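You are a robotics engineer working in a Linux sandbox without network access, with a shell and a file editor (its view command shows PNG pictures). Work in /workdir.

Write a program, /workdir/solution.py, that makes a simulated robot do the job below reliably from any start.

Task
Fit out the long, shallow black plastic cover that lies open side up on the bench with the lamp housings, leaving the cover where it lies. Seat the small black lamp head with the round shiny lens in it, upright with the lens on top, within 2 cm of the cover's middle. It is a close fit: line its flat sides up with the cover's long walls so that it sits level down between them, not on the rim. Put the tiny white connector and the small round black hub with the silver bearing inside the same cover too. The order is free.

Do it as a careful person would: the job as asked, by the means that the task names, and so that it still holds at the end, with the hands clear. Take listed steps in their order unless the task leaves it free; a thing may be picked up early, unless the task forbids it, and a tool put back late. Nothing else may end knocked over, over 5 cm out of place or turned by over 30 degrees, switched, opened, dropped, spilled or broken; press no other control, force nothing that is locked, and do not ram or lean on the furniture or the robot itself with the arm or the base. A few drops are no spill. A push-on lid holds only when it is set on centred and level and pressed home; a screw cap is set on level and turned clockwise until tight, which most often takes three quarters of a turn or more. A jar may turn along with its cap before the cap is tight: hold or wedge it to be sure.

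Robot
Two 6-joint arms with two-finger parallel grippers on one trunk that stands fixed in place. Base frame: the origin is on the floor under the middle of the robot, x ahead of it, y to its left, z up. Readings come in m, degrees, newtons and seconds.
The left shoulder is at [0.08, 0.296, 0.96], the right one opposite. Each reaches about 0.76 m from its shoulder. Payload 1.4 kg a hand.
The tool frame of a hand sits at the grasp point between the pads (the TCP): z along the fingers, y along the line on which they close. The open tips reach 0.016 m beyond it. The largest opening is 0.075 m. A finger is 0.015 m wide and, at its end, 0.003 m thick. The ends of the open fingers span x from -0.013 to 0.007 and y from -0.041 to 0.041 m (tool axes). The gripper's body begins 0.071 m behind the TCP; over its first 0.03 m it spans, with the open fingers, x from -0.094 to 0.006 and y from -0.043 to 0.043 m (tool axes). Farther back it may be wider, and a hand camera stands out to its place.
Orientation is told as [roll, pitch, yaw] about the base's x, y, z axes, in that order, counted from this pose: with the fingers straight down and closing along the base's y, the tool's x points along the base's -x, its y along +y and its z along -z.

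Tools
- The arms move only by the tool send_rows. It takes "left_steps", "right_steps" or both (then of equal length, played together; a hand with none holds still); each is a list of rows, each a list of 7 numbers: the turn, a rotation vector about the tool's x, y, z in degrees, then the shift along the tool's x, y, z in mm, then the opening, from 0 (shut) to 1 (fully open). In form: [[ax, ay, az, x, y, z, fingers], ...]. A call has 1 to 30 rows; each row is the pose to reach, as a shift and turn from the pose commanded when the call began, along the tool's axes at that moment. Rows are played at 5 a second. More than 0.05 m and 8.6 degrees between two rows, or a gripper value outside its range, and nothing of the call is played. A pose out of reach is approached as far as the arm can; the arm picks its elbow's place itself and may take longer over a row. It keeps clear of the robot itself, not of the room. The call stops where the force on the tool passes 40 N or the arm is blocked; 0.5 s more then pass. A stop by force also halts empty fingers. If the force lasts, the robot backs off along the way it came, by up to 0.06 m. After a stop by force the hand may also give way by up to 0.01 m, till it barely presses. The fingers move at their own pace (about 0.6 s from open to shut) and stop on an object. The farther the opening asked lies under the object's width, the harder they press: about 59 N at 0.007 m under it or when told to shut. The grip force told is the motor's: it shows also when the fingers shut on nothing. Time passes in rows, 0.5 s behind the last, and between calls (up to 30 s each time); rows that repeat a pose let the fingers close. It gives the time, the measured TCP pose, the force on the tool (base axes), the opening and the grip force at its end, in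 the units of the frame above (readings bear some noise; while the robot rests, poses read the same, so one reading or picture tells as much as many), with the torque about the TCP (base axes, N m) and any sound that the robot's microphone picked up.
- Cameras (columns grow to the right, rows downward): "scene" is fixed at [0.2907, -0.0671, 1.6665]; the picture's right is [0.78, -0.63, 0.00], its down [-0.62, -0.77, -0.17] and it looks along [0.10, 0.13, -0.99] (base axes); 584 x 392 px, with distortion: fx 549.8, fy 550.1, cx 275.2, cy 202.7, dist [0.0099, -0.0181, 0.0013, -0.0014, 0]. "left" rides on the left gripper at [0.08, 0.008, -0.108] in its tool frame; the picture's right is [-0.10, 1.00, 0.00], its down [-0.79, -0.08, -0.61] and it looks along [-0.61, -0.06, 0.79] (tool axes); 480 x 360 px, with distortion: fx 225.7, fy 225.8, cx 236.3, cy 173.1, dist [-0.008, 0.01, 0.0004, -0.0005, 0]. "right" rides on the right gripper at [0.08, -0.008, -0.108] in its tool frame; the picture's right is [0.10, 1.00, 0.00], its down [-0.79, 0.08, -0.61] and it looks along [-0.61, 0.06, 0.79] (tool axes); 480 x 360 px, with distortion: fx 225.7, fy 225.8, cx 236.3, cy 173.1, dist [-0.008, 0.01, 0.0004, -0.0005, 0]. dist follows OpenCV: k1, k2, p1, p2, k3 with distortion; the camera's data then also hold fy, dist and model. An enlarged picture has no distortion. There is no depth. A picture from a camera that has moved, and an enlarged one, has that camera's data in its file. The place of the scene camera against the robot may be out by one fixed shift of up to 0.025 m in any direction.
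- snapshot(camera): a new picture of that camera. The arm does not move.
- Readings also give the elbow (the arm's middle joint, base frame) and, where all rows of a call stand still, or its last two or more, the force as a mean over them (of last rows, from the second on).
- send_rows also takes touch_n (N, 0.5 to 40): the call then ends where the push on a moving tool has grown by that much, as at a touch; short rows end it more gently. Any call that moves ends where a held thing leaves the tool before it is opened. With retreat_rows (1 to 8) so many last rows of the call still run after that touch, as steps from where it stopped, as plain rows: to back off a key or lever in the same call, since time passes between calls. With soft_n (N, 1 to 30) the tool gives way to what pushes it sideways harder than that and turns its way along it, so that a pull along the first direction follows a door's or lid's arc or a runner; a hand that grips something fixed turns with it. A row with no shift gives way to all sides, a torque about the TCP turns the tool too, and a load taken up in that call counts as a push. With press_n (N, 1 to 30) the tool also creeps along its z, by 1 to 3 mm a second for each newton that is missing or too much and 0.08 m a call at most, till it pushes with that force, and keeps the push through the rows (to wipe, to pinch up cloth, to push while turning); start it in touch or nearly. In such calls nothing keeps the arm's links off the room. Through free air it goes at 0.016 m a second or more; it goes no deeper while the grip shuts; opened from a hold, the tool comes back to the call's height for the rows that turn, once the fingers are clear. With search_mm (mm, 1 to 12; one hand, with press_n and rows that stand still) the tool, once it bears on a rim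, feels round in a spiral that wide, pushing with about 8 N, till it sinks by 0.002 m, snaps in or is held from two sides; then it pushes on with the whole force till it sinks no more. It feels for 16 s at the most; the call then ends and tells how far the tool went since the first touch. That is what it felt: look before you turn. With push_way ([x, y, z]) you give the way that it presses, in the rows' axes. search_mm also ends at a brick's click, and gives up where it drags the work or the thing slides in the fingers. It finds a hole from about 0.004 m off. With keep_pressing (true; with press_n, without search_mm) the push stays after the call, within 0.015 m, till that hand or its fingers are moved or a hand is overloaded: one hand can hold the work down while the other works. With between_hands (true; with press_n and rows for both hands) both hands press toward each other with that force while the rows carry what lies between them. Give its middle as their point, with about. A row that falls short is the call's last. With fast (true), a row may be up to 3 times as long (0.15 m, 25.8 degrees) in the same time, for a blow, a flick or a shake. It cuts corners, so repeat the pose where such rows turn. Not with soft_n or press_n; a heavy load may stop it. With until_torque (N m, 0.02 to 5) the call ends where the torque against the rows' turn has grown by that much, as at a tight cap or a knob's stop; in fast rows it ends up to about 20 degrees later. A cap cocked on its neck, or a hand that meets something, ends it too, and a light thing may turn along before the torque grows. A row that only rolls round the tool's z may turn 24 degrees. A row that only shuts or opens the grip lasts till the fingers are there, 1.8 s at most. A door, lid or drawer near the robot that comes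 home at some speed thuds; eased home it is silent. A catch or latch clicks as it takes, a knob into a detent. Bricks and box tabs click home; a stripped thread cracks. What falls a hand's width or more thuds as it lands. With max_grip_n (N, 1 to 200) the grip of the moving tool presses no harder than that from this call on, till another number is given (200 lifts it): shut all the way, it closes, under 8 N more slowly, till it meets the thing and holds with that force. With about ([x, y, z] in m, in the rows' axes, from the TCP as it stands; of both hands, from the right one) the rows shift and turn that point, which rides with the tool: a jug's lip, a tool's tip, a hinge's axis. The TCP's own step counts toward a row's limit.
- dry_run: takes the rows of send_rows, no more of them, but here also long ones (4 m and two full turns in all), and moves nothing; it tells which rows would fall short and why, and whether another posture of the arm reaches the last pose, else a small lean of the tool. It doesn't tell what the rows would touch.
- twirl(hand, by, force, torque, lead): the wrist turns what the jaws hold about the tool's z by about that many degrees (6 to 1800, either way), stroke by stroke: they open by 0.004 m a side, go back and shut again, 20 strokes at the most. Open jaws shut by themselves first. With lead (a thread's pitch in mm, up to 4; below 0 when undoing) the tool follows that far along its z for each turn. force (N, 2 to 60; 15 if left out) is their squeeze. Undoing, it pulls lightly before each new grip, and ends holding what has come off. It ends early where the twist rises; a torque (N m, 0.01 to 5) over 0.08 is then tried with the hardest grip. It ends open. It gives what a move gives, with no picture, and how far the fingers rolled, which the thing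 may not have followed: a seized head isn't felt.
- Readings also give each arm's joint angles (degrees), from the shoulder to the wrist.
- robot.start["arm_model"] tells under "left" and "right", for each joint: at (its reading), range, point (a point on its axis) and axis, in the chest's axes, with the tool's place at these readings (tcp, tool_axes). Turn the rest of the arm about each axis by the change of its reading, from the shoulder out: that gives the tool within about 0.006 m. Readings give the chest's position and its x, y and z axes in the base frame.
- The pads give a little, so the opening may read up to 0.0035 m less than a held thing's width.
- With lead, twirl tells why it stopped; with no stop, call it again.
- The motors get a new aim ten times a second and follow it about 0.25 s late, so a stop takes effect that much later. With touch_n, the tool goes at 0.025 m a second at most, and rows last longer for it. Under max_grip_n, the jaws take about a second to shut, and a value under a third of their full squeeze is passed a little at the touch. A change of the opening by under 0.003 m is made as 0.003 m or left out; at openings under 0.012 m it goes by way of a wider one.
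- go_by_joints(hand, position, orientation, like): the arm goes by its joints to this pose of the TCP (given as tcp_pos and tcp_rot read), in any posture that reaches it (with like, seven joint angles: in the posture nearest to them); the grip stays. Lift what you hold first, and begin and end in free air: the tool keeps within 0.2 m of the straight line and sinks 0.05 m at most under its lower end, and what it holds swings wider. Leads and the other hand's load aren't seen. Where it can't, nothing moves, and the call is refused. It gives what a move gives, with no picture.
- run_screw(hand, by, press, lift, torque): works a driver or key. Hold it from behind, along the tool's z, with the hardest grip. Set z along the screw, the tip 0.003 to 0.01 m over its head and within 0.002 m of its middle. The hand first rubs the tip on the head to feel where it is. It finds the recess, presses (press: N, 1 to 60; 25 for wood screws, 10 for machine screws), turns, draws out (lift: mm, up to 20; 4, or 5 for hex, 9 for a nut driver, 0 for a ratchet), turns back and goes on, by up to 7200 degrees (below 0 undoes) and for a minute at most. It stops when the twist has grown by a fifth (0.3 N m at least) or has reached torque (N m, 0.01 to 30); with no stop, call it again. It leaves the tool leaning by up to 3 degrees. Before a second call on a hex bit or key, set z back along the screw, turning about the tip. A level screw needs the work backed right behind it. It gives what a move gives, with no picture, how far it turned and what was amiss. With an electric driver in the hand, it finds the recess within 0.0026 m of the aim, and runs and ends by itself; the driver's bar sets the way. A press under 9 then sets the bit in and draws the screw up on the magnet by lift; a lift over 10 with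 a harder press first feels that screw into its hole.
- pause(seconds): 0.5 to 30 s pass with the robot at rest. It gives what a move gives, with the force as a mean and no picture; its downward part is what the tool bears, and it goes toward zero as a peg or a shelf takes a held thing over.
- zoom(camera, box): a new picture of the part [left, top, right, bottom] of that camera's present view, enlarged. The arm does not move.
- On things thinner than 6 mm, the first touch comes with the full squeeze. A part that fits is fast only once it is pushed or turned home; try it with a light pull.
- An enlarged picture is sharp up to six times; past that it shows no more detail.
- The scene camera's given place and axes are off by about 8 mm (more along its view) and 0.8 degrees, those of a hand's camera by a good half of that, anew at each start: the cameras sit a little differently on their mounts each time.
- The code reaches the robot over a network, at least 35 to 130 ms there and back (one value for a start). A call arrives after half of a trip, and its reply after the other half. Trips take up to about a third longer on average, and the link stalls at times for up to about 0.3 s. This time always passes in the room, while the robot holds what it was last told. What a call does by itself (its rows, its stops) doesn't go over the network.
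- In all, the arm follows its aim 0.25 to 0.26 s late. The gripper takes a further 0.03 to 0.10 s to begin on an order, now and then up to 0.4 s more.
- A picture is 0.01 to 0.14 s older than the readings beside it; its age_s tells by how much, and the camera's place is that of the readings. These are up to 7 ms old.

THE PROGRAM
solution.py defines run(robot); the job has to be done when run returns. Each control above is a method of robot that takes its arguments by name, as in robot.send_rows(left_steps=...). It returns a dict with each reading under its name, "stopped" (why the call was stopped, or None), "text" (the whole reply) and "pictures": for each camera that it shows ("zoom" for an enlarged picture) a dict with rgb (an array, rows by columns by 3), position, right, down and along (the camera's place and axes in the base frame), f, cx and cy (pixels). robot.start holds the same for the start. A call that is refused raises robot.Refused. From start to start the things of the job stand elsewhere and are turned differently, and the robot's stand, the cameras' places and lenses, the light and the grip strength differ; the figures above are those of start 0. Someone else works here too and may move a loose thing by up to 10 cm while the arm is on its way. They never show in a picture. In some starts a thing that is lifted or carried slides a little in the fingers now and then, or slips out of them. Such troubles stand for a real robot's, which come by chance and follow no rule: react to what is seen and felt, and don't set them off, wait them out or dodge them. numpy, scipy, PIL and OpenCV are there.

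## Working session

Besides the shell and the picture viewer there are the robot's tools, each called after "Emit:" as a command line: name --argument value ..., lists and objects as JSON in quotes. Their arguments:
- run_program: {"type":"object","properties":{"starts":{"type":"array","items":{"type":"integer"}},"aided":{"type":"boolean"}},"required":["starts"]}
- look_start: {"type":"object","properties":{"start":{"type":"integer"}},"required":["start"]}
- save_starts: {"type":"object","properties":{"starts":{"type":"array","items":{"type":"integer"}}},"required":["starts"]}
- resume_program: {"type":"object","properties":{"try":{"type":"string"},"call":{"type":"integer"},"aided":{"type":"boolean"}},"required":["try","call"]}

Start 0 reads:
t: 0.0
left_tcp_pos: [0.3692, 0.2328, 0.9635]
left_tcp_rot: [-0.3, 0.0, 0.0]
left_wrist_force: [-0.8, 0.1, -0.2]
left_ft_torque: [0.01, 0.01, -0.02]
left_opening: 0.075
left_finger_force: 0.1
left_joint angles: [10.6, 19.3, 0.0, 85.7, 75.0, 89.7, 10.6]
left_elbow: [0.165, 0.2802, 1.2091]
right_tcp_pos: [0.3059, -0.1278, 0.9631]
right_tcp_rot: [-0.1, 0.6, 0.0]
right_wrist_force: [-0.3, -0.4, -0.2]
right_ft_torque: [0.0, 0.02, 0.01]
right_opening: 0.075
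right_finger_force: 0.0
right_joint angles: [30.6, 14.9, 0.0, 91.7, 74.0, 89.8, 30.6]
right_elbow: [0.1352, -0.2551, 1.215]
chest position: [-0.0, 0.0, 0.96]
chest axes: [[1.0, -0.0002, 0.0], [0.0002, 1.0, 0.0], [0.0, 0.0, 1.0]]
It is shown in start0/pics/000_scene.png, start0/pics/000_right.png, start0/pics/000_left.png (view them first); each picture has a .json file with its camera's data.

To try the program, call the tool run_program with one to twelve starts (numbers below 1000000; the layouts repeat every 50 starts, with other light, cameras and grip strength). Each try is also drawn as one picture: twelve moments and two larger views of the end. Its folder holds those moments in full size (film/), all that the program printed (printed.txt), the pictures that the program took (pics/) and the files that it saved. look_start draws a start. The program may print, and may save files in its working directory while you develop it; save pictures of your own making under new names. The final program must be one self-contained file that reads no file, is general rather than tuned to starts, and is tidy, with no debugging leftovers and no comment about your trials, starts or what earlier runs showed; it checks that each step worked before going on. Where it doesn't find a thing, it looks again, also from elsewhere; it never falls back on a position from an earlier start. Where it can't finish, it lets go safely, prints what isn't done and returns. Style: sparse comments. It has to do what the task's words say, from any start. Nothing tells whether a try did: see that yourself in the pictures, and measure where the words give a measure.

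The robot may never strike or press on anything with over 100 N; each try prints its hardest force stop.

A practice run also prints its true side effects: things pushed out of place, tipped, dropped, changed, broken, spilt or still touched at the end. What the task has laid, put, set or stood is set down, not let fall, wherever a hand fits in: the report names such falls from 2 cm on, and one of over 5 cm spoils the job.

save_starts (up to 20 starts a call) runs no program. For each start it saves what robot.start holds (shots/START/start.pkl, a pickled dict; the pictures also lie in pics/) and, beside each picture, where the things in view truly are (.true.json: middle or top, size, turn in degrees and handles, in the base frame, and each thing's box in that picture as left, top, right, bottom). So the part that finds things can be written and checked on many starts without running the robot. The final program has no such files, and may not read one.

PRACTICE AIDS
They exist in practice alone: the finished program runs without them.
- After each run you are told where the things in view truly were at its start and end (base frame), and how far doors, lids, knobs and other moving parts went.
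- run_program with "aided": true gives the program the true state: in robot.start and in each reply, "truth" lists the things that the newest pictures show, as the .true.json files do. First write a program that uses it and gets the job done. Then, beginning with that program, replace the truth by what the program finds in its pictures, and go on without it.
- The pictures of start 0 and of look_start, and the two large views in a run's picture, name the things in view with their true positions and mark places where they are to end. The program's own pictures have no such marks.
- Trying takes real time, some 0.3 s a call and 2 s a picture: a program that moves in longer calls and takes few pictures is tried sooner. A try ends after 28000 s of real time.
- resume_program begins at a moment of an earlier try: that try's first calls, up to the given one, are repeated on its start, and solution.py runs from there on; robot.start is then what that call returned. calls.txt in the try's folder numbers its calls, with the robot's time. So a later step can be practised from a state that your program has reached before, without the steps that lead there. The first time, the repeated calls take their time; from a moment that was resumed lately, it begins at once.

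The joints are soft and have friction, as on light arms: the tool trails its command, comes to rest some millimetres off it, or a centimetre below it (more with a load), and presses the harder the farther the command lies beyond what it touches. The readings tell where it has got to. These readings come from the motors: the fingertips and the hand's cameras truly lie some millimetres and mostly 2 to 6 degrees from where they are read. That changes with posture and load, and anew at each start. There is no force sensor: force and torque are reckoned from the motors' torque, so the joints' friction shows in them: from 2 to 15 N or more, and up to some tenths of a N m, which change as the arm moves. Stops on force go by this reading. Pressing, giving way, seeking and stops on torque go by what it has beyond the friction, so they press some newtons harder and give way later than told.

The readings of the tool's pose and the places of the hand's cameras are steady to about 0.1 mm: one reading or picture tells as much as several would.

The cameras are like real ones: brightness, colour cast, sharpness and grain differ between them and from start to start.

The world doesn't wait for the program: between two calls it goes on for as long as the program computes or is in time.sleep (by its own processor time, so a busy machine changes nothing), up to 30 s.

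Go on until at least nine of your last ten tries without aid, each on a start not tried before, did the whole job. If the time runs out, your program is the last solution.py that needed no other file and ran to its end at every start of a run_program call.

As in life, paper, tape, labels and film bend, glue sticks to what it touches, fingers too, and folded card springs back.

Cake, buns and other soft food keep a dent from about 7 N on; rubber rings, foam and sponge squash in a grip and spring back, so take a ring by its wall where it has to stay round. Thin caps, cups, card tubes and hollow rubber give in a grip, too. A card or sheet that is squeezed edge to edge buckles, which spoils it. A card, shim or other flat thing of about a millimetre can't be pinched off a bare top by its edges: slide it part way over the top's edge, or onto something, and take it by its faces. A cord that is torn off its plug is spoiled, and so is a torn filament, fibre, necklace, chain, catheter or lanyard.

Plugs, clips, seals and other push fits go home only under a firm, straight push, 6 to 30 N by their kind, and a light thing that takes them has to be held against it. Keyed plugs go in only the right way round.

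```bash
cd /workdir; ls -laR . | head -50; cat start0/pics/*.json; nproc; free -g; python -c "import cv2, scipy, numpy, sys; print(cv2.__version__, scipy.__version__, numpy.__version__, sys.version)"; pip list 2>/dev/null
```

```text
.:
total 16
drwxr-xr-x  4 agent agent 4096 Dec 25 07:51 .
drwxr-xr-x 22 root  root  4096 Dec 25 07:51 ..
drwxr-xr-x  2 agent agent 4096 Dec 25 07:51 pics
drwxr-xr-x  3 agent agent 4096 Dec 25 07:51 start0

./pics:
total 8
drwxr-xr-x 2 agent agent 4096 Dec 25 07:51 .
drwxr-xr-x 4 agent agent 4096 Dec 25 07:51 ..

./start0:
total 12
drwxr-xr-x 3 agent agent 4096 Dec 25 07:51 .
drwxr-xr-x 4 agent agent 4096 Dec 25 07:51 ..
drwxr-xr-x 2 agent agent 4096 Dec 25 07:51 pics

./start0/pics:
total 856
drwxr-xr-x 2 agent agent   4096 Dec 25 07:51 .
drwxr-xr-x 3 agent agent   4096 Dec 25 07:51 ..
-rw-r--r-- 1 agent agent    276 Jan  1  1970 000_left.json
-rw-r--r-- 1 agent agent 274277 Jan  1  1970 000_left.png
-rw-r--r-- 1 agent agent    276 Jan  1  1970 000_right.json
-rw-r--r-- 1 agent agent 254218 Jan  1  1970 000_right.png
-rw-r--r-- 1 agent agent    277 Jan  1  1970 000_scene.json
-rw-r--r-- 1 agent agent 322466 Jan  1  1970 000_scene.png
{"position": [0.2901, 0.2407, 1.0711], "right": [0.0987, 0.9951, -0.0066], "down": [0.7873, -0.0741, 0.6121], "along": [0.6086, -0.0656, -0.7907], "f": 225.7, "cx": 236.3, "cy": 173.1, "fy": 225.8, "dist": [-0.008, 0.01, 0.0004, -0.0005, 0], "model": "radial", "age_s": 0.046}{"position": [0.2276, -0.1351, 1.0719], "right": [-0.0971, 0.9953, -0.0013], "down": [0.7934, 0.0782, 0.6036], "along": [0.6009, 0.0577, -0.7972], "f": 225.7, "cx": 236.3, "cy": 173.1, "fy": 225.8, "dist": [-0.008, 0.01, 0.0004, -0.0005, 0], "model": "radial", "age_s": 0.034}{"position": [0.2907, -0.0671, 1.6665], "right": [0.7787, -0.6274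, 0.0], "down": [-0.6185, -0.7677, -0.1674], "along": [0.105, 0.1304, -0.9859], "f": 549.8, "cx": 275.2, "cy": 202.7, "fy": 550.1, "dist": [0.0099, -0.0181, 0.0013, -0.0014, 0], "model": "radial", "age_s": 0.027}2
               total        used        free      shared  buff/cache   available
Mem:               3           0           3           0           0           3
Swap:              0           0           0
4.12.0 1.16.1 2.3.5 3.13.15 (main, Aug  5 2026, 12:25:43) [GCC 15.3.0]
```

View /workdir/start0/pics/000_scene.png

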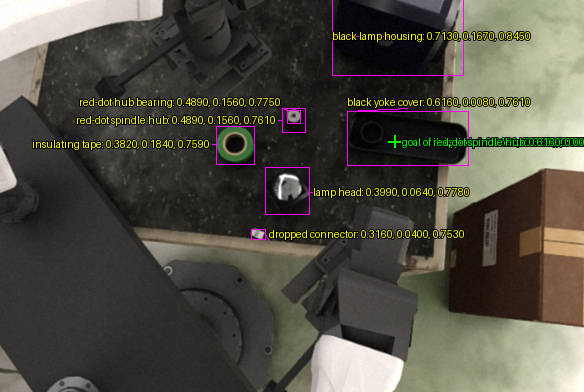

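View /workdir/start0/pics/000_right.png

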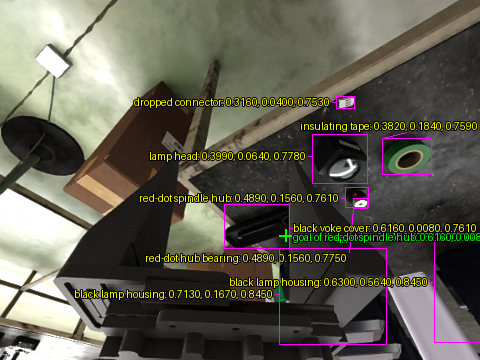

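View /workdir/start0/pics/000_left.png

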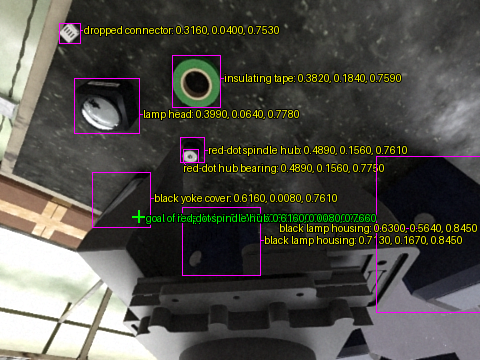

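Emit:
save_starts --starts '[0,1,2,3,4,5,6,7,8,9,10,11,12,13,14,15,16,17,18,19]'

```text
shots/0: start.pkl, pics/000_scene.true.json, pics/000_right.true.json, pics/000_left.true.json
shots/1: start.pkl, pics/000_scene.true.json, pics/000_right.true.json, pics/000_left.true.json
shots/2: start.pkl, pics/000_scene.true.json, pics/000_right.true.json, pics/000_left.true.json
shots/3: start.pkl, pics/000_scene.true.json, pics/000_right.true.json, pics/000_left.true.json
shots/4: start.pkl, pics/000_scene.true.json, pics/000_right.true.json, pics/000_left.true.json
shots/5: start.pkl, pics/000_scene.true.json, pics/000_right.true.json, pics/000_left.true.json
shots/6: start.pkl, pics/000_scene.true.json, pics/000_right.true.json, pics/000_left.true.json
shots/7: start.pkl, pics/000_scene.true.json, pics/000_right.true.json, pics/000_left.true.json
shots/8: start.pkl, pics/000_scene.true.json, pics/000_right.true.json, pics/000_left.true.json
shots/9: start.pkl, pics/000_scene.true.json, pics/000_right.true.json, pics/000_left.true.json
shots/10: start.pkl, pics/000_scene.true.json, pics/000_right.true.json, pics/000_left.true.json
shots/11: start.pkl, pics/000_scene.true.json, pics/000_right.true.json, pics/000_left.true.json
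shots/12: start.pkl, pics/000_scene.true.json, pics/000_right.true.json, pics/000_left.true.json
shots/13: start.pkl, pics/000_scene.true.json, pics/000_right.true.json, pics/000_left.true.json
shots/14: start.pkl, pics/000_scene.true.json, pics/000_right.true.json, pics/000_left.true.json
shots/15: start.pkl, pics/000_scene.true.json, pics/000_right.true.json, pics/000_left.true.json
shots/16: start.pkl, pics/000_scene.true.json, pics/000_right.true.json, pics/000_left.true.json
shots/17: start.pkl, pics/000_scene.true.json, pics/000_right.true.json, pics/000_left.true.json
shots/18: start.pkl, pics/000_scene.true.json, pics/000_right.true.json, pics/000_left.true.json
shots/19: start.pkl, pics/000_scene.true.json, pics/000_right.true.json, pics/000_left.true.json
```

```bash
cd /workdir; ls -R shots | head -30; ls pics | head; cat shots/0/pics/*scene*.true.json 2>/dev/null || find . -name "*.true.json" | head
```

```text
shots:
0
1
10
11
12
13
14
15
16
17
18
19
2
3
4
5
6
7
8
9

shots/0:
pics
start.pkl

shots/0/pics:
000_left.json
000_left.png
000_left.true.json
{"time_s": 0.0, "things": [{"name": "lamp head", "centre": [0.399, 0.064, 0.778], "size": [0.056, 0.056, 0.056], "yaw": -99.0, "tilt": 0, "foot_top_z": [0.75, 0.806], "box": [265, 167, 309, 214]}, {"name": "black yoke cover", "centre": [0.616, 0.008, 0.761], "size": [0.2, 0.07, 0.022], "yaw": 133.0, "tilt": 0, "foot_top_z": [0.75, 0.772], "box": [347, 111, 468, 165]}, {"name": "dropped connector", "centre": [0.316, 0.04, 0.753], "size": [0.018, 0.012, 0.006], "yaw": 118.0, "tilt": 0, "foot_top_z": [0.75, 0.756], "box": [251, 229, 265, 239]}, {"name": "red-dot spindle hub", "centre": [0.489, 0.156, 0.761], "size": [0.04, 0.04, 0.022], "yaw": 139.0, "tilt": 0, "foot_top_z": [0.75, 0.772], "box": [282, 108, 305,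 132]}, {"name": "insulating tape", "centre": [0.382, 0.184, 0.759], "size": [0.062, 0.062, 0.019], "yaw": 45.0, "tilt": 0, "foot_top_z": [0.75, 0.769], "box": [216, 126, 254, 164]}, {"name": "red-dot hub bearing", "centre": [0.489, 0.156, 0.775], "moves": "slides", "axis": [0.0, 0.0, -1.0], "now": 0.0, "shut_open": [0.0, 0.007], "box": [287, 110, 300, 123]}, {"name": "black lamp housing", "centre": [0.713, 0.167, 0.845], "size": [0.105, 0.182, 0.19], "yaw": 31.0, "tilt": 0, "foot_top_z": [0.75, 0.94], "box": [332, -5, 463, 75]}, {"name": "black lamp housing", "centre": [0.63, 0.564, 0.845], "size": [0.105, 0.182, 0.19], "yaw": 55.0, "tilt": 0, "foot_top_z": [0.75, 0.94]}]}
```

Emit:
save_starts --starts '[20,21,22,23,24,25,26,27,28,29,30,31,32,33,34,35,36,37,38,39]'

```text
shots/20: start.pkl, pics/000_scene.true.json, pics/000_right.true.json, pics/000_left.true.json
shots/21: start.pkl, pics/000_scene.true.json, pics/000_right.true.json, pics/000_left.true.json
shots/22: start.pkl, pics/000_scene.true.json, pics/000_right.true.json, pics/000_left.true.json
shots/23: start.pkl, pics/000_scene.true.json, pics/000_right.true.json, pics/000_left.true.json
shots/24: start.pkl, pics/000_scene.true.json, pics/000_right.true.json, pics/000_left.true.json
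shots/25: start.pkl, pics/000_scene.true.json, pics/000_right.true.json, pics/000_left.true.json
shots/26: start.pkl, pics/000_scene.true.json, pics/000_right.true.json, pics/000_left.true.json
shots/27: start.pkl, pics/000_scene.true.json, pics/000_right.true.json, pics/000_left.true.json
shots/28: start.pkl, pics/000_scene.true.json, pics/000_right.true.json, pics/000_left.true.json
shots/29: start.pkl, pics/000_scene.true.json, pics/000_right.true.json, pics/000_left.true.json
shots/30: start.pkl, pics/000_scene.true.json, pics/000_right.true.json, pics/000_left.true.json
shots/31: start.pkl, pics/000_scene.true.json, pics/000_right.true.json, pics/000_left.true.json
shots/32: start.pkl, pics/000_scene.true.json, pics/000_right.true.json, pics/000_left.true.json
shots/33: start.pkl, pics/000_scene.true.json, pics/000_right.true.json, pics/000_left.true.json
shots/34: start.pkl, pics/000_scene.true.json, pics/000_right.true.json, pics/000_left.true.json
shots/35: start.pkl, pics/000_scene.true.json, pics/000_right.true.json, pics/000_left.true.json
shots/36: start.pkl, pics/000_scene.true.json, pics/000_right.true.json, pics/000_left.true.json
shots/37: start.pkl, pics/000_scene.true.json, pics/000_right.true.json, pics/000_left.true.json
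shots/38: start.pkl, pics/000_scene.true.json, pics/000_right.true.json, pics/000_left.true.json
shots/39: start.pkl, pics/000_scene.true.json, pics/000_right.true.json, pics/000_left.true.json
```

```bash
cd /workdir; python -c "
import pickle, numpy as np
d=pickle.load(open('shots/0/start.pkl','rb'))
def sh(d,i=0):
    for k,v in d.items():
        if isinstance(v,dict):
            print(' '*i,k); sh(v,i+2)
        elif isinstance(v,np.ndarray): print(' '*i,k,v.shape,v.dtype, v if v.size<20 else '')
        else: print(' '*i,k,repr(v))
sh(d)
"
cat > mont.py <<'E'
import sys, cv2, numpy as np
def mont(files, out, cols, scale=1.0, labels=None):
    ims=[]
    for i,f in enumerate(files):
        im=cv2.imread(f) if isinstance(f,str) else f
        im=cv2.resize(im,None,fx=scale,fy=scale,interpolation=cv2.INTER_AREA if scale<1 else cv2.INTER_CUBIC)
        if labels: cv2.putText(im,str(labels[i]),(3,14),0,0.5,(0,255,255),1)
        ims.append(im)
    h=max(i.shape[0] for i in ims); w=max(i.shape[1] for i in ims)
    rows=(len(ims)+cols-1)//cols
    M=np.zeros((rows*h,cols*w,3),np.uint8)
    for i,im in enumerate(ims):
        M[(i//cols)*h:(i//cols)*h+im.shape[0],(i%cols)*w:(i%cols)*w+im.shape[1]]=im
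    cv2.imwrite(out,M)
E
mkdir -p v; python -c "
from mont import *
mont([f'shots/{i}/pics/000_scene.png' for i in range(12)],'v/m0.png',3,1.0,list(range(12)))
"
```

```text
 stopped None
 text 't: 0.0\nleft_tcp_pos: [0.3692, 0.2328, 0.9635]\nleft_tcp_rot: [-0.3, 0.0, 0.0]\nleft_wrist_force: [-0.8, 0.1, -0.2]\nleft_ft_torque: [0.01, 0.01, -0.02]\nleft_opening: 0.075\nleft_finger_force: 0.1\nleft_joint angles: [10.6, 19.3, 0.0, 85.7, 75.0, 89.7, 10.6]\nleft_elbow: [0.165, 0.2802, 1.2091]\nright_tcp_pos: [0.3059, -0.1278, 0.9631]\nright_tcp_rot: [-0.1, 0.6, 0.0]\nright_wrist_force: [-0.3, -0.4, -0.2]\nright_ft_torque: [0.0, 0.02, 0.01]\nright_opening: 0.075\nright_finger_force: 0.0\nright_joint angles: [30.6, 14.9, 0.0, 91.7, 74.0, 89.8, 30.6]\nright_elbow: [0.1352, -0.2551, 1.215]\nchest position: [-0.0, 0.0, 0.96]\nchest axes: [[1.0, -0.0002, 0.0], [0.0002, 1.0, 0.0], [0.0, 0.0, 1.0]]'
 t 0.0
 left_tcp_pos [0.3692, 0.2328, 0.9635]
 left_tcp_rot [-0.3, 0.0, 0.0]
 left_wrist_force [-0.8, 0.1, -0.2]
 left_ft_torque [0.01, 0.01, -0.02]
 left_opening 0.075
 left_finger_force 0.1
 left_joint angles [10.6, 19.3, 0.0, 85.7, 75.0, 89.7, 10.6]
 left_elbow [0.165, 0.2802, 1.2091]
 right_tcp_pos [0.3059, -0.1278, 0.9631]
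 right_tcp_rot [-0.1, 0.6, 0.0]
 right_wrist_force [-0.3, -0.4, -0.2]
 right_ft_torque [0.0, 0.02, 0.01]
 right_opening 0.075
 right_finger_force 0.0
 right_joint angles [30.6, 14.9, 0.0, 91.7, 74.0, 89.8, 30.6]
 right_elbow [0.1352, -0.2551, 1.215]
 chest position [-0.0, 0.0, 0.96]
 chest axes [[1.0, -0.0002, 0.0], [0.0002, 1.0, 0.0], [0.0, 0.0, 1.0]]
 pictures
   scene
     position (3,) float64 [ 0.2907 -0.0671  1.6665]
     right (3,) float64 [ 0.7787 -0.6274  0.    ]
     down (3,) float64 [-0.6185 -0.7677 -0.1674]
     along (3,) float64 [ 0.105   0.1304 -0.9859]
     f 549.8
     cx 275.2
     cy 202.7
     fy 550.1
     dist (5,) float64 [ 0.0099 -0.0181  0.0013 -0.0014  0.    ]
     model 'radial'
     age_s 0.027
     rgb (392, 584, 3) uint8 
   right
     position (3,) float64 [ 0.2276 -0.1351  1.0719]
     right (3,) float64 [-0.0971  0.9953 -0.0013]
     down (3,) float64 [0.7934 0.0782 0.6036]
     along (3,) float64 [ 0.6009  0.0577 -0.7972]
     f 225.7
     cx 236.3
     cy 173.1
     fy 225.8
     dist (5,) float64 [-0.008   0.01    0.0004 -0.0005  0.    ]
     model 'radial'
     age_s 0.034
     rgb (360, 480, 3) uint8 
   left
     position (3,) float64 [0.2901 0.2407 1.0711]
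     right (3,) float64 [ 0.0987  0.9951 -0.0066]
     down (3,) float64 [ 0.7873 -0.0741  0.6121]
     along (3,) float64 [ 0.6086 -0.0656 -0.7907]
     f 225.7
     cx 236.3
     cy 173.1
     fy 225.8
     dist (5,) float64 [-0.008   0.01    0.0004 -0.0005  0.    ]
     model 'radial'
     age_s 0.046
     rgb (360, 480, 3) uint8 
 arm_model
   left
     at [10.63, 19.28, 0.0, 85.73, 74.97, 89.66, 10.61]
     range [[-148.0, 173.0], [-88.0, 118.0], [0.0, 0.0], [2.0, 175.0], [-88.0, 88.0], [2.0, 178.0], [-118.0, 118.0]]
     point [[0.06, 0.3, -0.0409], [0.0797, 0.2963, 0.0], [0.0797, 0.2963, 0.0], [0.1653, 0.2802, 0.2492], [0.4132, 0.2337, 0.2437], [0.452, 0.2264, 0.1697], [0.4132, 0.2335, 0.1344]]
     axis [[0.0, 0.0, -1.0], [0.1845, 0.9828, 0.0], [0.0, 0.0, 0.0], [0.1845, 0.9828, 0.0], [0.1845, 0.9828, 0.0], [0.9828, -0.1845, 0.0003], [0.0008, 0.006, 1.0]]
     slides [False, False, False, False, False, False, False]
     tcp [0.3691, 0.2327, 0.0034]
     tool_axes [[-1.0, 0.0005, 0.0008], [0.0005, 1.0, -0.006], [-0.0008, -0.006, -1.0]]
   right
     at [30.6, 14.87, 0.0, 91.69, 74.02, 89.79, 30.57]
     range [[-148.0, 173.0], [-88.0, 118.0], [0.0, 0.0], [2.0, 175.0], [-88.0, 88.0], [2.0, 178.0], [-118.0, 118.0]]
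     point [[0.06, -0.3, -0.0409], [0.0772, -0.2898, 0.0], [0.0772, -0.2898, 0.0], [0.1355, -0.2553, 0.2552], [0.3524, -0.127, 0.2428], [0.3857, -0.1073, 0.1684], [0.3513, -0.1275, 0.1335]]
     axis [[0.0, 0.0, 1.0], [-0.5091, 0.8607, 0.0], [0.0, 0.0, 0.0], [-0.5091, 0.8607, 0.0], [-0.5091, 0.8607, 0.0], [-0.8607, -0.5091, 0.0102], [-0.0107, -0.002, -0.9999]]
     slides [False, False, False, False, False, False, False]
     tcp [0.3059, -0.1278, 0.003]
     tool_axes [[-0.9999, -0.0005, 0.0107], [-0.0005, 1.0, -0.002], [-0.0107, -0.002, -0.9999]]
```

View /workdir/v/m0.png

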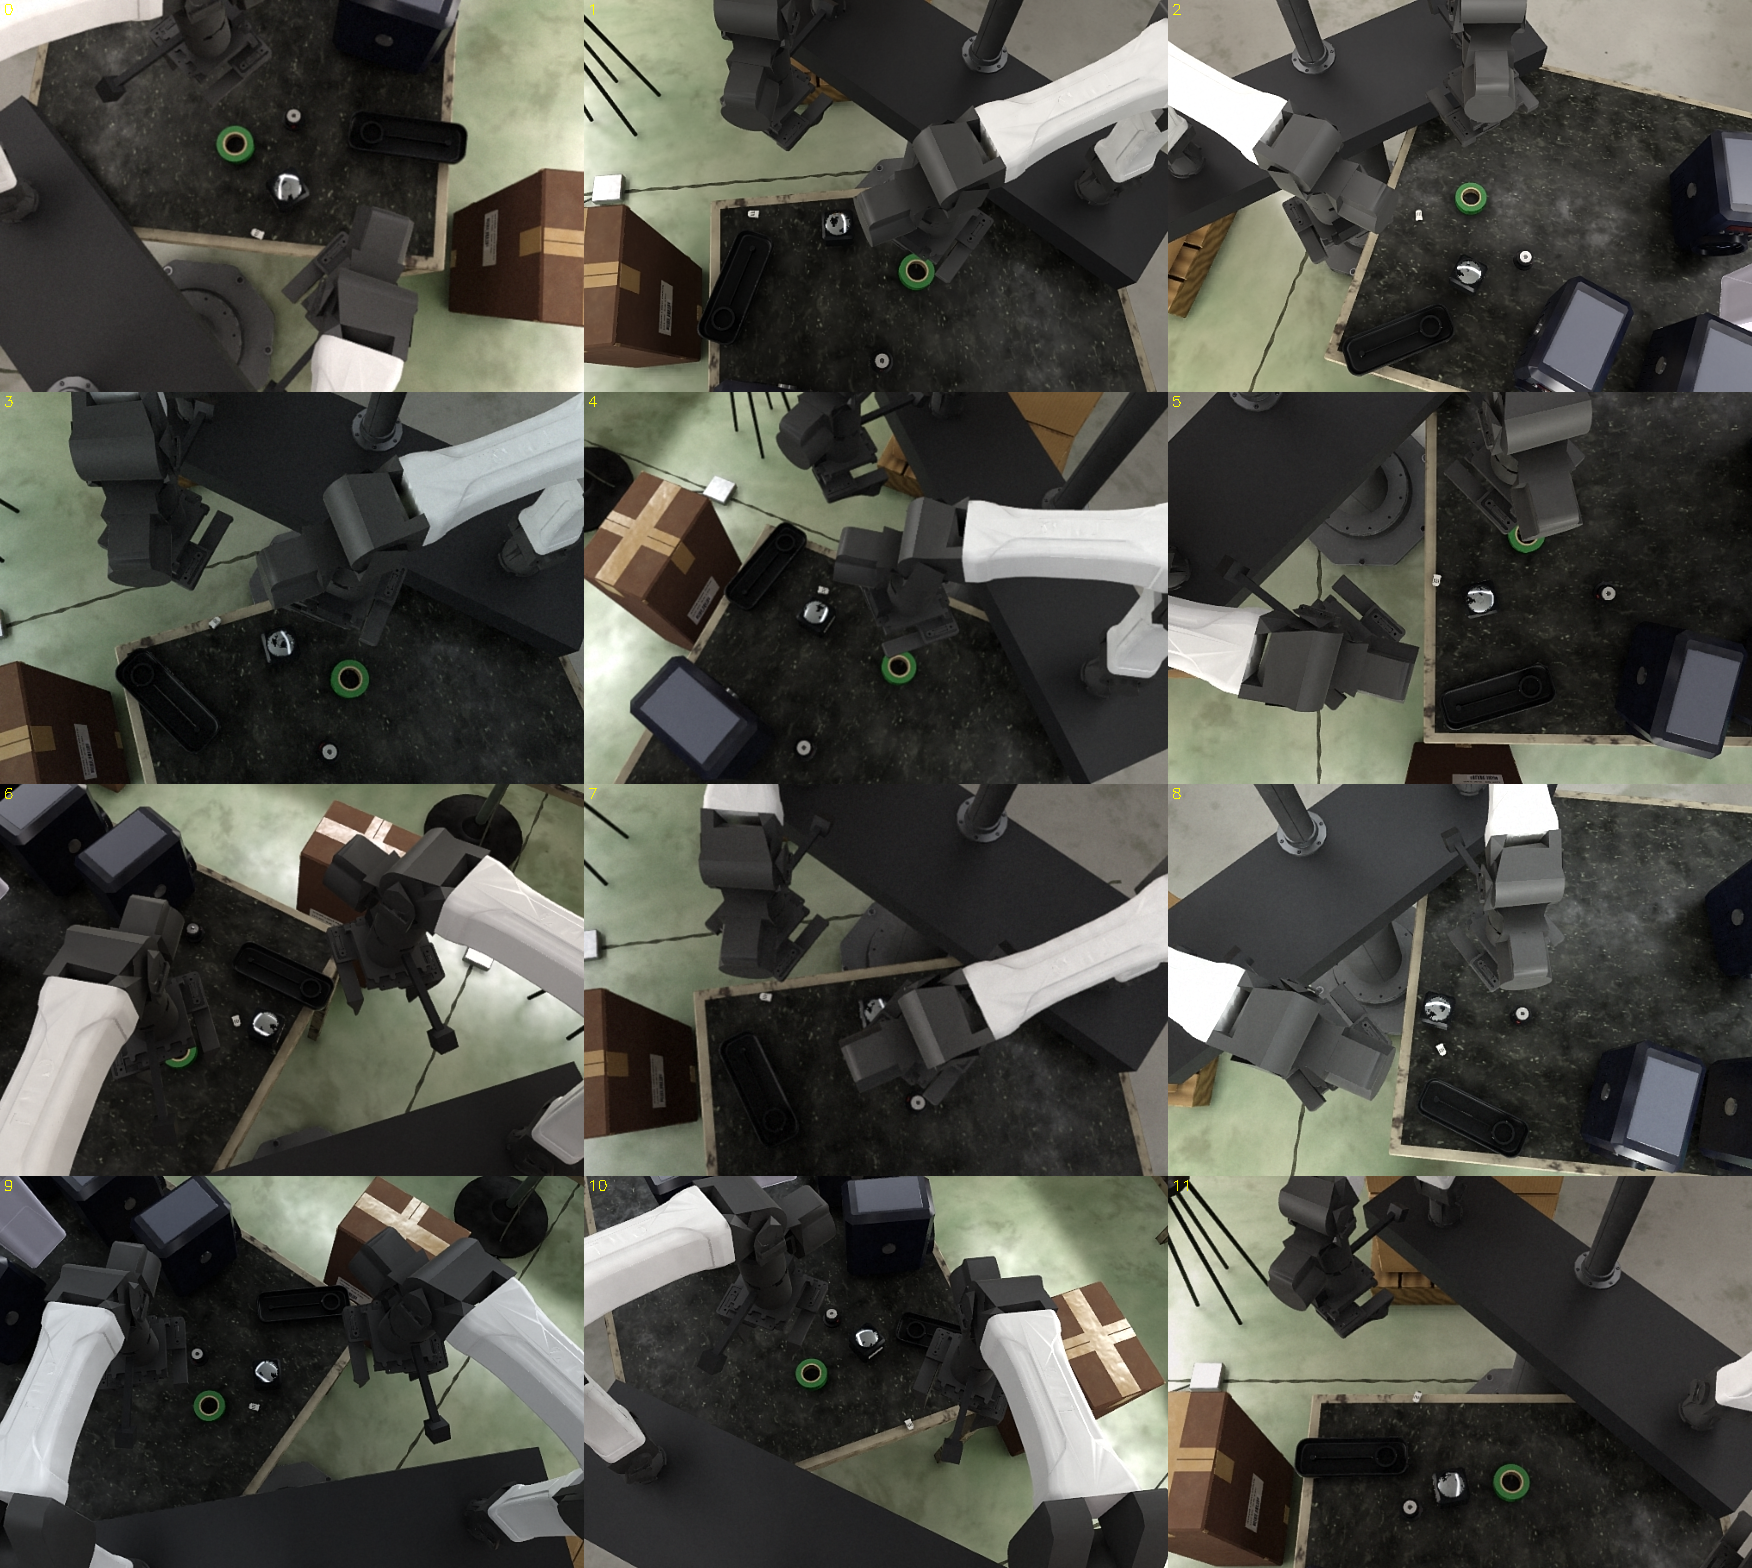

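```bash
cd /workdir; python -c "
import json, pickle, numpy as np
for s in range(40):
    T={}
    hs=[]
    for c in ['scene','left','right']:
        for t in json.load(open(f'shots/{s}/pics/000_{c}.true.json'))['things']:
            if 'housing' in t['name']:
                if t['centre'] not in hs: hs.append(t['centre'])
            else: T[t['name']]=t
    d=pickle.load(open(f'shots/{s}/start.pkl','rb'))
    def f(n):
        t=T.get(n)
        return '%.3f %6.3f %4d'%(t['centre'][0],t['centre'][1],t['yaw']) if t else '       -         '
    print(s,'|',f('black yoke cover'),'|',f('lamp head'),'|',f('red-dot spindle hub'),'|',f('dropped connector'),'|',f('insulating tape')[:12],'|',[h[:2] for h in hs], T['lamp head']['foot_top_z'] if 'lamp head' in T else '', [k for k in T if k not in ['black yoke cover','lamp head','red-dot spindle hub','dropped connector','insulating tape','red-dot hub bearing']])
print()
for s in range(0,40,3):
    d=pickle.load(open(f'shots/{s}/start.pkl','rb'))
    p=d['pictures']
    print(s,d['left_tcp_pos'],d['left_tcp_rot'],d['right_tcp_pos'],d['right_tcp_rot'],d['chest position'],p['scene']['position'],p['scene']['f'],p['scene']['rgb'].shape,p['left']['f'],p['left']['rgb'].shape)
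sz=set()
for s in range(40):
    for t in json.load(open(f'shots/{s}/pics/000_scene.true.json'))['things']:
        sz.add((t['name'],str(t.get('size'))))
print(sz)
"

```

```text
0 | 0.616  0.008  133 | 0.399  0.064  -99 | 0.489  0.156  139 | 0.316  0.040  118 | 0.382  0.184 | [[0.713, 0.167], [0.63, 0.564]] [0.75, 0.806] []
1 | 0.567 -0.079   22 | 0.377 -0.009  -47 | 0.506  0.194  -50 | 0.451 -0.153  -54 | 0.347  0.148 | [[0.678, 0.131]] [0.75, 0.806] []
2 | 0.522 -0.102   82 | 0.484  0.062 -147 | 0.506  0.175  112 | 0.326  0.040  156 | 0.347  0.148 | [[0.678, 0.131]] [0.75, 0.806] []
3 | 0.518 -0.105 -105 | 0.354  0.021 -138 | 0.468  0.168  171 | 0.366 -0.102  163 | 0.347  0.148 | [[0.678, 0.131]] [0.75, 0.806] []
4 | 0.511 -0.134 -145 | 0.455  0.007 -143 | 0.553  0.220   45 | 0.425 -0.047  145 | 0.347  0.148 | [[0.678, 0.131]] [0.75, 0.806] []
5 | 0.582 -0.084   62 | 0.439  0.012  149 | 0.586  0.175  155 | 0.364 -0.018  -56 | 0.417  0.148 | [] [0.75, 0.806] []
6 | 0.471 -0.038 -133 | 0.376  0.021  -39 | 0.610  0.105    8 | 0.411  0.070 -179 | 0.382  0.184 | [[0.713, 0.167]] [0.75, 0.806] []
7 | 0.542 -0.032   65 | 0.321  0.052  136 | 0.401  0.197   17 | 0.413 -0.125  -65 | 0.347  0.148 | [[0.678, 0.131]] [0.75, 0.806] []
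8 | 0.527 -0.082   25 | 0.344 -0.009 -144 | 0.446  0.105   25 | 0.400 -0.048  -13 | 0.347  0.148 | [[0.678, 0.131]] [0.75, 0.806] []
9 | 0.534 -0.079  -93 | 0.390  0.023   -4 | 0.455  0.158   56 | 0.332  0.059   68 | 0.347  0.148 | [[0.678, 0.131], [0.595, 0.529]] [0.75, 0.806] []
10 | 0.535 -0.064   98 | 0.451  0.075  -25 | 0.479  0.168  166 | 0.338 -0.070 -131 | 0.347  0.148 | [[0.678, 0.131]] [0.75, 0.806] []
11 | 0.513 -0.084  136 | 0.431  0.083   56 | 0.503  0.056   37 | 0.347 -0.090   26 | 0.347  0.148 | [[0.595, 0.529]] [0.75, 0.806] []
12 | 0.454 -0.074  -55 | 0.505  0.209   52 | 0.525  0.090  103 | 0.361  0.126   81 | 0.346  0.219 | [[0.594, 0.6]] [0.75, 0.806] []
13 | 0.620 -0.115 -128 | 0.367 -0.011 -103 | 0.569  0.218 -113 | 0.552  0.023 -132 | 0.417  0.148 | [] [0.75, 0.806] []
14 | 0.552  0.010  137 | 0.403  0.024   -6 | 0.450  0.149   17 | 0.380 -0.079  149 | 0.347  0.148 | [[0.678, 0.131], [0.595, 0.529]] [0.75, 0.806] []
15 | 0.520 -0.091   50 | 0.537  0.065  117 | 0.671  0.009  -41 | 0.476 -0.039  169 | 0.417  0.148 | [] [0.75, 0.806] []
16 | 0.588 -0.045 -105 | 0.464  0.103  118 | 0.561  0.147  -59 | 0.393 -0.058   12 | 0.382  0.184 | [[0.713, 0.167]] [0.75, 0.806] []
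17 | 0.481 -0.110 -132 | 0.393  0.041  131 | 0.474  0.128  -90 | 0.377 -0.077  154 | 0.347  0.148 | [[0.595, 0.529]] [0.75, 0.806] []
18 | 0.515 -0.115   14 | 0.309  0.052 -158 | 0.419  0.087  -67 | 0.358 -0.053    5 | 0.347  0.148 | [] [0.75, 0.806] []
19 | 0.561 -0.060   89 | 0.301  0.008 -103 | 0.468  0.209 -153 | 0.429 -0.148  113 | 0.347  0.148 | [] [0.75, 0.806] []
20 | 0.600 -0.077   45 | 0.385  0.048   53 | 0.466  0.093 -150 | 0.515 -0.008 -102 | 0.347  0.148 | [[0.678, 0.131]] [0.75, 0.806] []
21 | 0.568 -0.049  111 | 0.337  0.021  166 | 0.434  0.228 -143 | 0.444 -0.161 -118 | 0.347  0.148 | [[0.678, 0.131]] [0.75, 0.806] []
22 | 0.467 -0.005   47 | 0.363  0.119   25 | 0.536  0.305  126 | 0.456  0.088 -141 | 0.347  0.219 | [[0.678, 0.202]] [0.75, 0.806] []
23 | 0.541  0.008   59 | 0.308  0.101   20 | 0.506  0.296  -98 | 0.410  0.015  150 | 0.347  0.219 | [[0.678, 0.202]] [0.75, 0.806] []
24 | 0.369 -0.132  -74 | 0.491  0.001  171 | 0.584  0.133  -10 | 0.375  0.101   -4 | 0.450  0.160 | [[0.672, -0.086]] [0.75, 0.806] []
25 | 0.563 -0.081 -147 | 0.367  0.020  -55 | 0.461  0.160   25 | 0.404 -0.022   93 | 0.347  0.148 | [[0.678, 0.131]] [0.75, 0.806] []
26 | 0.525 -0.139   50 | 0.375  0.032  160 | 0.424  0.127  -24 | 0.343 -0.026   48 | 0.347  0.148 | [[0.678, 0.131]] [0.75, 0.806] []
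27 | 0.498 -0.061   23 | 0.458  0.069 -150 | 0.366  0.173  122 | 0.364 -0.025  164 | 0.276  0.148 | [[0.607, 0.131]] [0.75, 0.806] []
28 | 0.511 -0.088   48 | 0.325  0.006  -73 | 0.487  0.082  139 | 0.391 -0.060   37 | 0.347  0.148 | [[0.678, 0.131]] [0.75, 0.806] []
29 | 0.583 -0.016 -139 | 0.510  0.046  -54 | 0.512  0.160  145 | 0.482 -0.017  101 | 0.417  0.148 | [[0.748, 0.131]] [0.75, 0.806] []
30 | 0.506 -0.062 -158 | 0.431  0.075  153 | 0.496  0.257 -138 | 0.380 -0.018  143 | 0.382  0.184 | [[0.63, 0.564]] [0.75, 0.806] []
31 | 0.637 -0.009  173 | 0.468 -0.061 -145 | 0.553  0.143   76 | 0.426 -0.020  171 | 0.417  0.148 | [] [0.75, 0.806] []
32 | 0.658 -0.050   13 | 0.518  0.089  -53 | 0.561  0.208  139 | 0.489 -0.072   48 | 0.417  0.148 | [[0.748, 0.131]] [0.75, 0.806] []
33 | 0.511 -0.099  -22 | 0.394  0.067   29 | 0.467  0.149  176 | 0.316  0.050   66 | 0.347  0.148 | [[0.678, 0.131]] [0.75, 0.806] []
34 | 0.465 -0.113  -45 | 0.330  0.090 -132 | 0.454  0.150  108 | 0.378  0.015  -83 | 0.382  0.184 | [[0.713, 0.167]] [0.75, 0.806] []
35 | 0.565 -0.097 -147 | 0.314  0.068 -156 | 0.526  0.113  153 | 0.394 -0.064  122 | 0.347  0.148 | [[0.678, 0.131]] [0.75, 0.806] []
36 | 0.431 -0.048 -130 | 0.313  0.025   46 | 0.484  0.266  -34 | 0.265  0.093  -60 | 0.311  0.184 | [[0.642, 0.167], [0.559, 0.564]] [0.75, 0.806] []
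37 | 0.597  0.051  155 | 0.460 -0.018  -42 | 0.405  0.282   45 | 0.264  0.098  -84 | 0.347  0.219 | [[0.678, 0.202]] [0.75, 0.806] []
38 | 0.500  0.029   46 | 0.331  0.020  -24 | 0.460  0.111  -91 | 0.409  0.047 -160 | 0.347  0.148 | [[0.678, 0.131]] [0.75, 0.806] []
39 | 0.512  0.021  110 | 0.387 -0.031 -175 | 0.525  0.237   17 | 0.328 -0.061  175 | 0.347  0.148 | [[0.678, 0.131], [0.595, 0.529]] [0.75, 0.806] []

0 [0.3692, 0.2328, 0.9635] [-0.3, 0.0, 0.0] [0.3059, -0.1278, 0.9631] [-0.1, 0.6, 0.0] [-0.0, 0.0, 0.96] [ 0.2907 -0.0671  1.6665] 549.8 (392, 584, 3) 225.7 (360, 480, 3)
3 [0.2643, 0.0706, 0.9972] [0.2, -0.3, -0.1] [0.3032, -0.1372, 1.017] [0.6, -0.1, 0.1] [-0.0, -0.0, 0.9602] [0.5008 0.0853 1.6191] 512.1 (392, 584, 3) 225.7 (360, 480, 3)
6 [0.2936, 0.1577, 0.9974] [-0.4, 0.1, 0.0] [0.3057, -0.131, 0.9984] [0.4, 0.1, 0.1] [0.0, 0.0001, 0.9601] [0.1482 0.0726 1.5947] 473.6 (392, 584, 3) 225.7 (360, 480, 3)
9 [0.3426, 0.202, 0.9658] [0.0, -1.2, -0.1] [0.2988, -0.1471, 1.0119] [0.3, 0.1, 0.1] [-0.0, -0.0001, 0.96] [0.1822 0.0495 1.6296] 426.7 (392, 584, 3) 225.7 (360, 480, 3)
12 [0.2413, 0.4853, 0.9619] [0.6, 0.1, 0.1] [0.3189, -0.0956, 0.9636] [0.2, 0.1, 0.0] [0.0001, -0.0, 0.96] [0.4081 0.3954 1.6664] 549.8 (392, 584, 3) 225.7 (360, 480, 3)
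15 [0.3038, 0.1416, 0.9643] [0.0, -0.7, -0.2] [0.3446, -0.1917, 0.9634] [0.3, 0.0, 0.0] [0.0001, 0.0, 0.9601] [ 0.5215 -0.115   1.617 ] 549.8 (392, 584, 3) 225.7 (360, 480, 3)
18 [0.2551, 0.0934, 1.0052] [-0.4, 0.2, -0.2] [0.351, -0.178, 0.9634] [0.4, 0.2, 0.0] [-0.0001, -0.0002, 0.9599] [ 0.3645 -0.0785  1.661 ] 454.9 (392, 584, 3) 225.7 (360, 480, 3)
21 [0.31, 0.124, 0.964] [-0.7, -0.4, -0.2] [0.2987, -0.1474, 1.0247] [0.6, -0.2, 0.1] [0.0003, -0.0001, 0.96] [0.5032 0.0833 1.6518] 531.0 (392, 584, 3) 225.7 (360, 480, 3)
24 [0.3089, 0.1235, 0.9638] [-0.4, 0.1, -0.2] [0.3139, -0.1104, 0.9634] [0.4, 0.1, 0.2] [0.0001, 0.0, 0.96] [ 0.6666 -0.0354  1.63  ] 507.4 (392, 584, 3) 225.7 (360, 480, 3)
27 [0.2896, 0.165, 1.0241] [-0.3, 0.2, 0.0] [0.2617, -0.0814, 0.9884] [0.0, -0.4, 0.1] [0.0, 0.0001, 0.96] [ 0.5383 -0.031   1.5998] 511.8 (392, 584, 3) 225.7 (360, 480, 3)
30 [0.2472, 0.4759, 1.0195] [0.6, 0.1, 0.2] [0.3226, -0.0884, 0.9636] [0.0, -0.4, 0.2] [0.0001, 0.0003, 0.9599] [0.2021 0.1967 1.7122] 549.8 (392, 584, 3) 225.7 (360, 480, 3)
33 [0.2961, 0.1571, 1.0238] [0.2, -0.3, -0.1] [0.3519, -0.178, 0.9635] [0.6, -0.1, 0.0] [-0.0001, -0.0001, 0.9599] [0.5714 0.1377 1.6364] 549.8 (392, 584, 3) 225.7 (360, 480, 3)
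36 [0.3483, 0.1876, 0.9629] [0.4, -0.1, -0.1] [0.2694, -0.048, 0.9891] [0.1, -0.4, 0.1] [-0.0001, 0.0001, 0.9601] [0.2281 0.2415 1.6429] 549.8 (392, 584, 3) 225.7 (360, 480, 3)
39 [0.3474, 0.1842, 0.9636] [0.5, 0.5, -0.3] [0.2739, -0.4444, 1.0025] [-0.7, 0.1, -0.2] [0.0, 0.0, 0.9602] [ 0.6634 -0.0227  1.7031] 539.5 (392, 584, 3) 225.7 (360, 480, 3)
{('dropped connector', '[0.018, 0.012, 0.006]'), ('black lamp housing', '[0.105, 0.182, 0.19]'), ('black yoke cover', '[0.2, 0.07, 0.022]'), ('red-dot hub bearing', 'None'), ('insulating tape', '[0.062, 0.062, 0.019]'), ('lamp head', '[0.056, 0.056, 0.056]'), ('red-dot spindle hub', '[0.04, 0.04, 0.022]')}
```

Emit:
look_start --start 3

```text
t: 0.0
left_tcp_pos: [0.2643, 0.0706, 0.9972]
left_tcp_rot: [0.2, -0.3, -0.1]
left_wrist_force: [0.3, 0.1, 0.2]
left_ft_torque: [-0.04, -0.06, 0.0]
left_opening: 0.075
left_finger_force: 0.0
left_joint angles: [42.9, 14.5, 0.0, 84.2, 81.1, 90.3, 42.8]
left_elbow: [0.123, 0.2409, 1.2161]
right_tcp_pos: [0.3032, -0.1372, 1.017]
right_tcp_rot: [0.6, -0.1, 0.1]
right_wrist_force: [-0.6, -0.4, -0.1]
right_ft_torque: [0.0, -0.03, 0.04]
right_opening: 0.075
right_finger_force: 0.1
right_joint angles: [29.3, 13.1, 0.0, 81.5, 85.1, 89.5, 29.2]
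right_elbow: [0.1288, -0.2609, 1.2171]
chest position: [-0.0, -0.0, 0.9602]
chest axes: [[1.0, -0.0002, 0.0], [0.0002, 1.0, 0.0], [0.0, 0.0, 1.0]]
pictures: runs/003_start3/pics/000_scene.png, runs/003_start3/pics/000_right.png, runs/003_start3/pics/000_left.png
```

```bash
cd /workdir; python -c "
from mont import *
import json
ims=[];lab=[]
for s in [0,2,3,5,8,11,14,16]:
    im=cv2.imread(f'shots/{s}/pics/000_scene.png')
    for t in json.load(open(f'shots/{s}/pics/000_scene.true.json'))['things']:
        if t['name'] in('black yoke cover',) and 'box' in t:
            b=t['box'];cx=(b[0]+b[2])//2;cy=(b[1]+b[3])//2
            c=cv2.getRectSubPix(im,(150,150),(cx,cy))
            c=(255*(c/255.)**0.5).astype(np.uint8)
            ims.append(c);lab.append(s)
mont(ims,'v/m1.png',4,3.0,lab)
ims=[];lab=[]
for s in range(40):
  for cam in ['left','right']:
    im=cv2.imread(f'shots/{s}/pics/000_{cam}.png')
    for t in json.load(open(f'shots/{s}/pics/000_{cam}.true.json'))['things']:
        if t['name'] in('lamp head',) and 'box' in t and t['box'][2]-t['box'][0]>55 and t['box'][3]<170:
            b=t['box'];cx=(b[0]+b[2])//2;cy=(b[1]+b[3])//2
            c=cv2.getRectSubPix(im,(90,90),(cx,cy))
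            c=(255*(c/255.)**0.5).astype(np.uint8)
            ims.append(c);lab.append((s,t['yaw']))
mont(ims[:24],'v/m2.png',6,3.0,lab)
"
```

```text
(no output)
```

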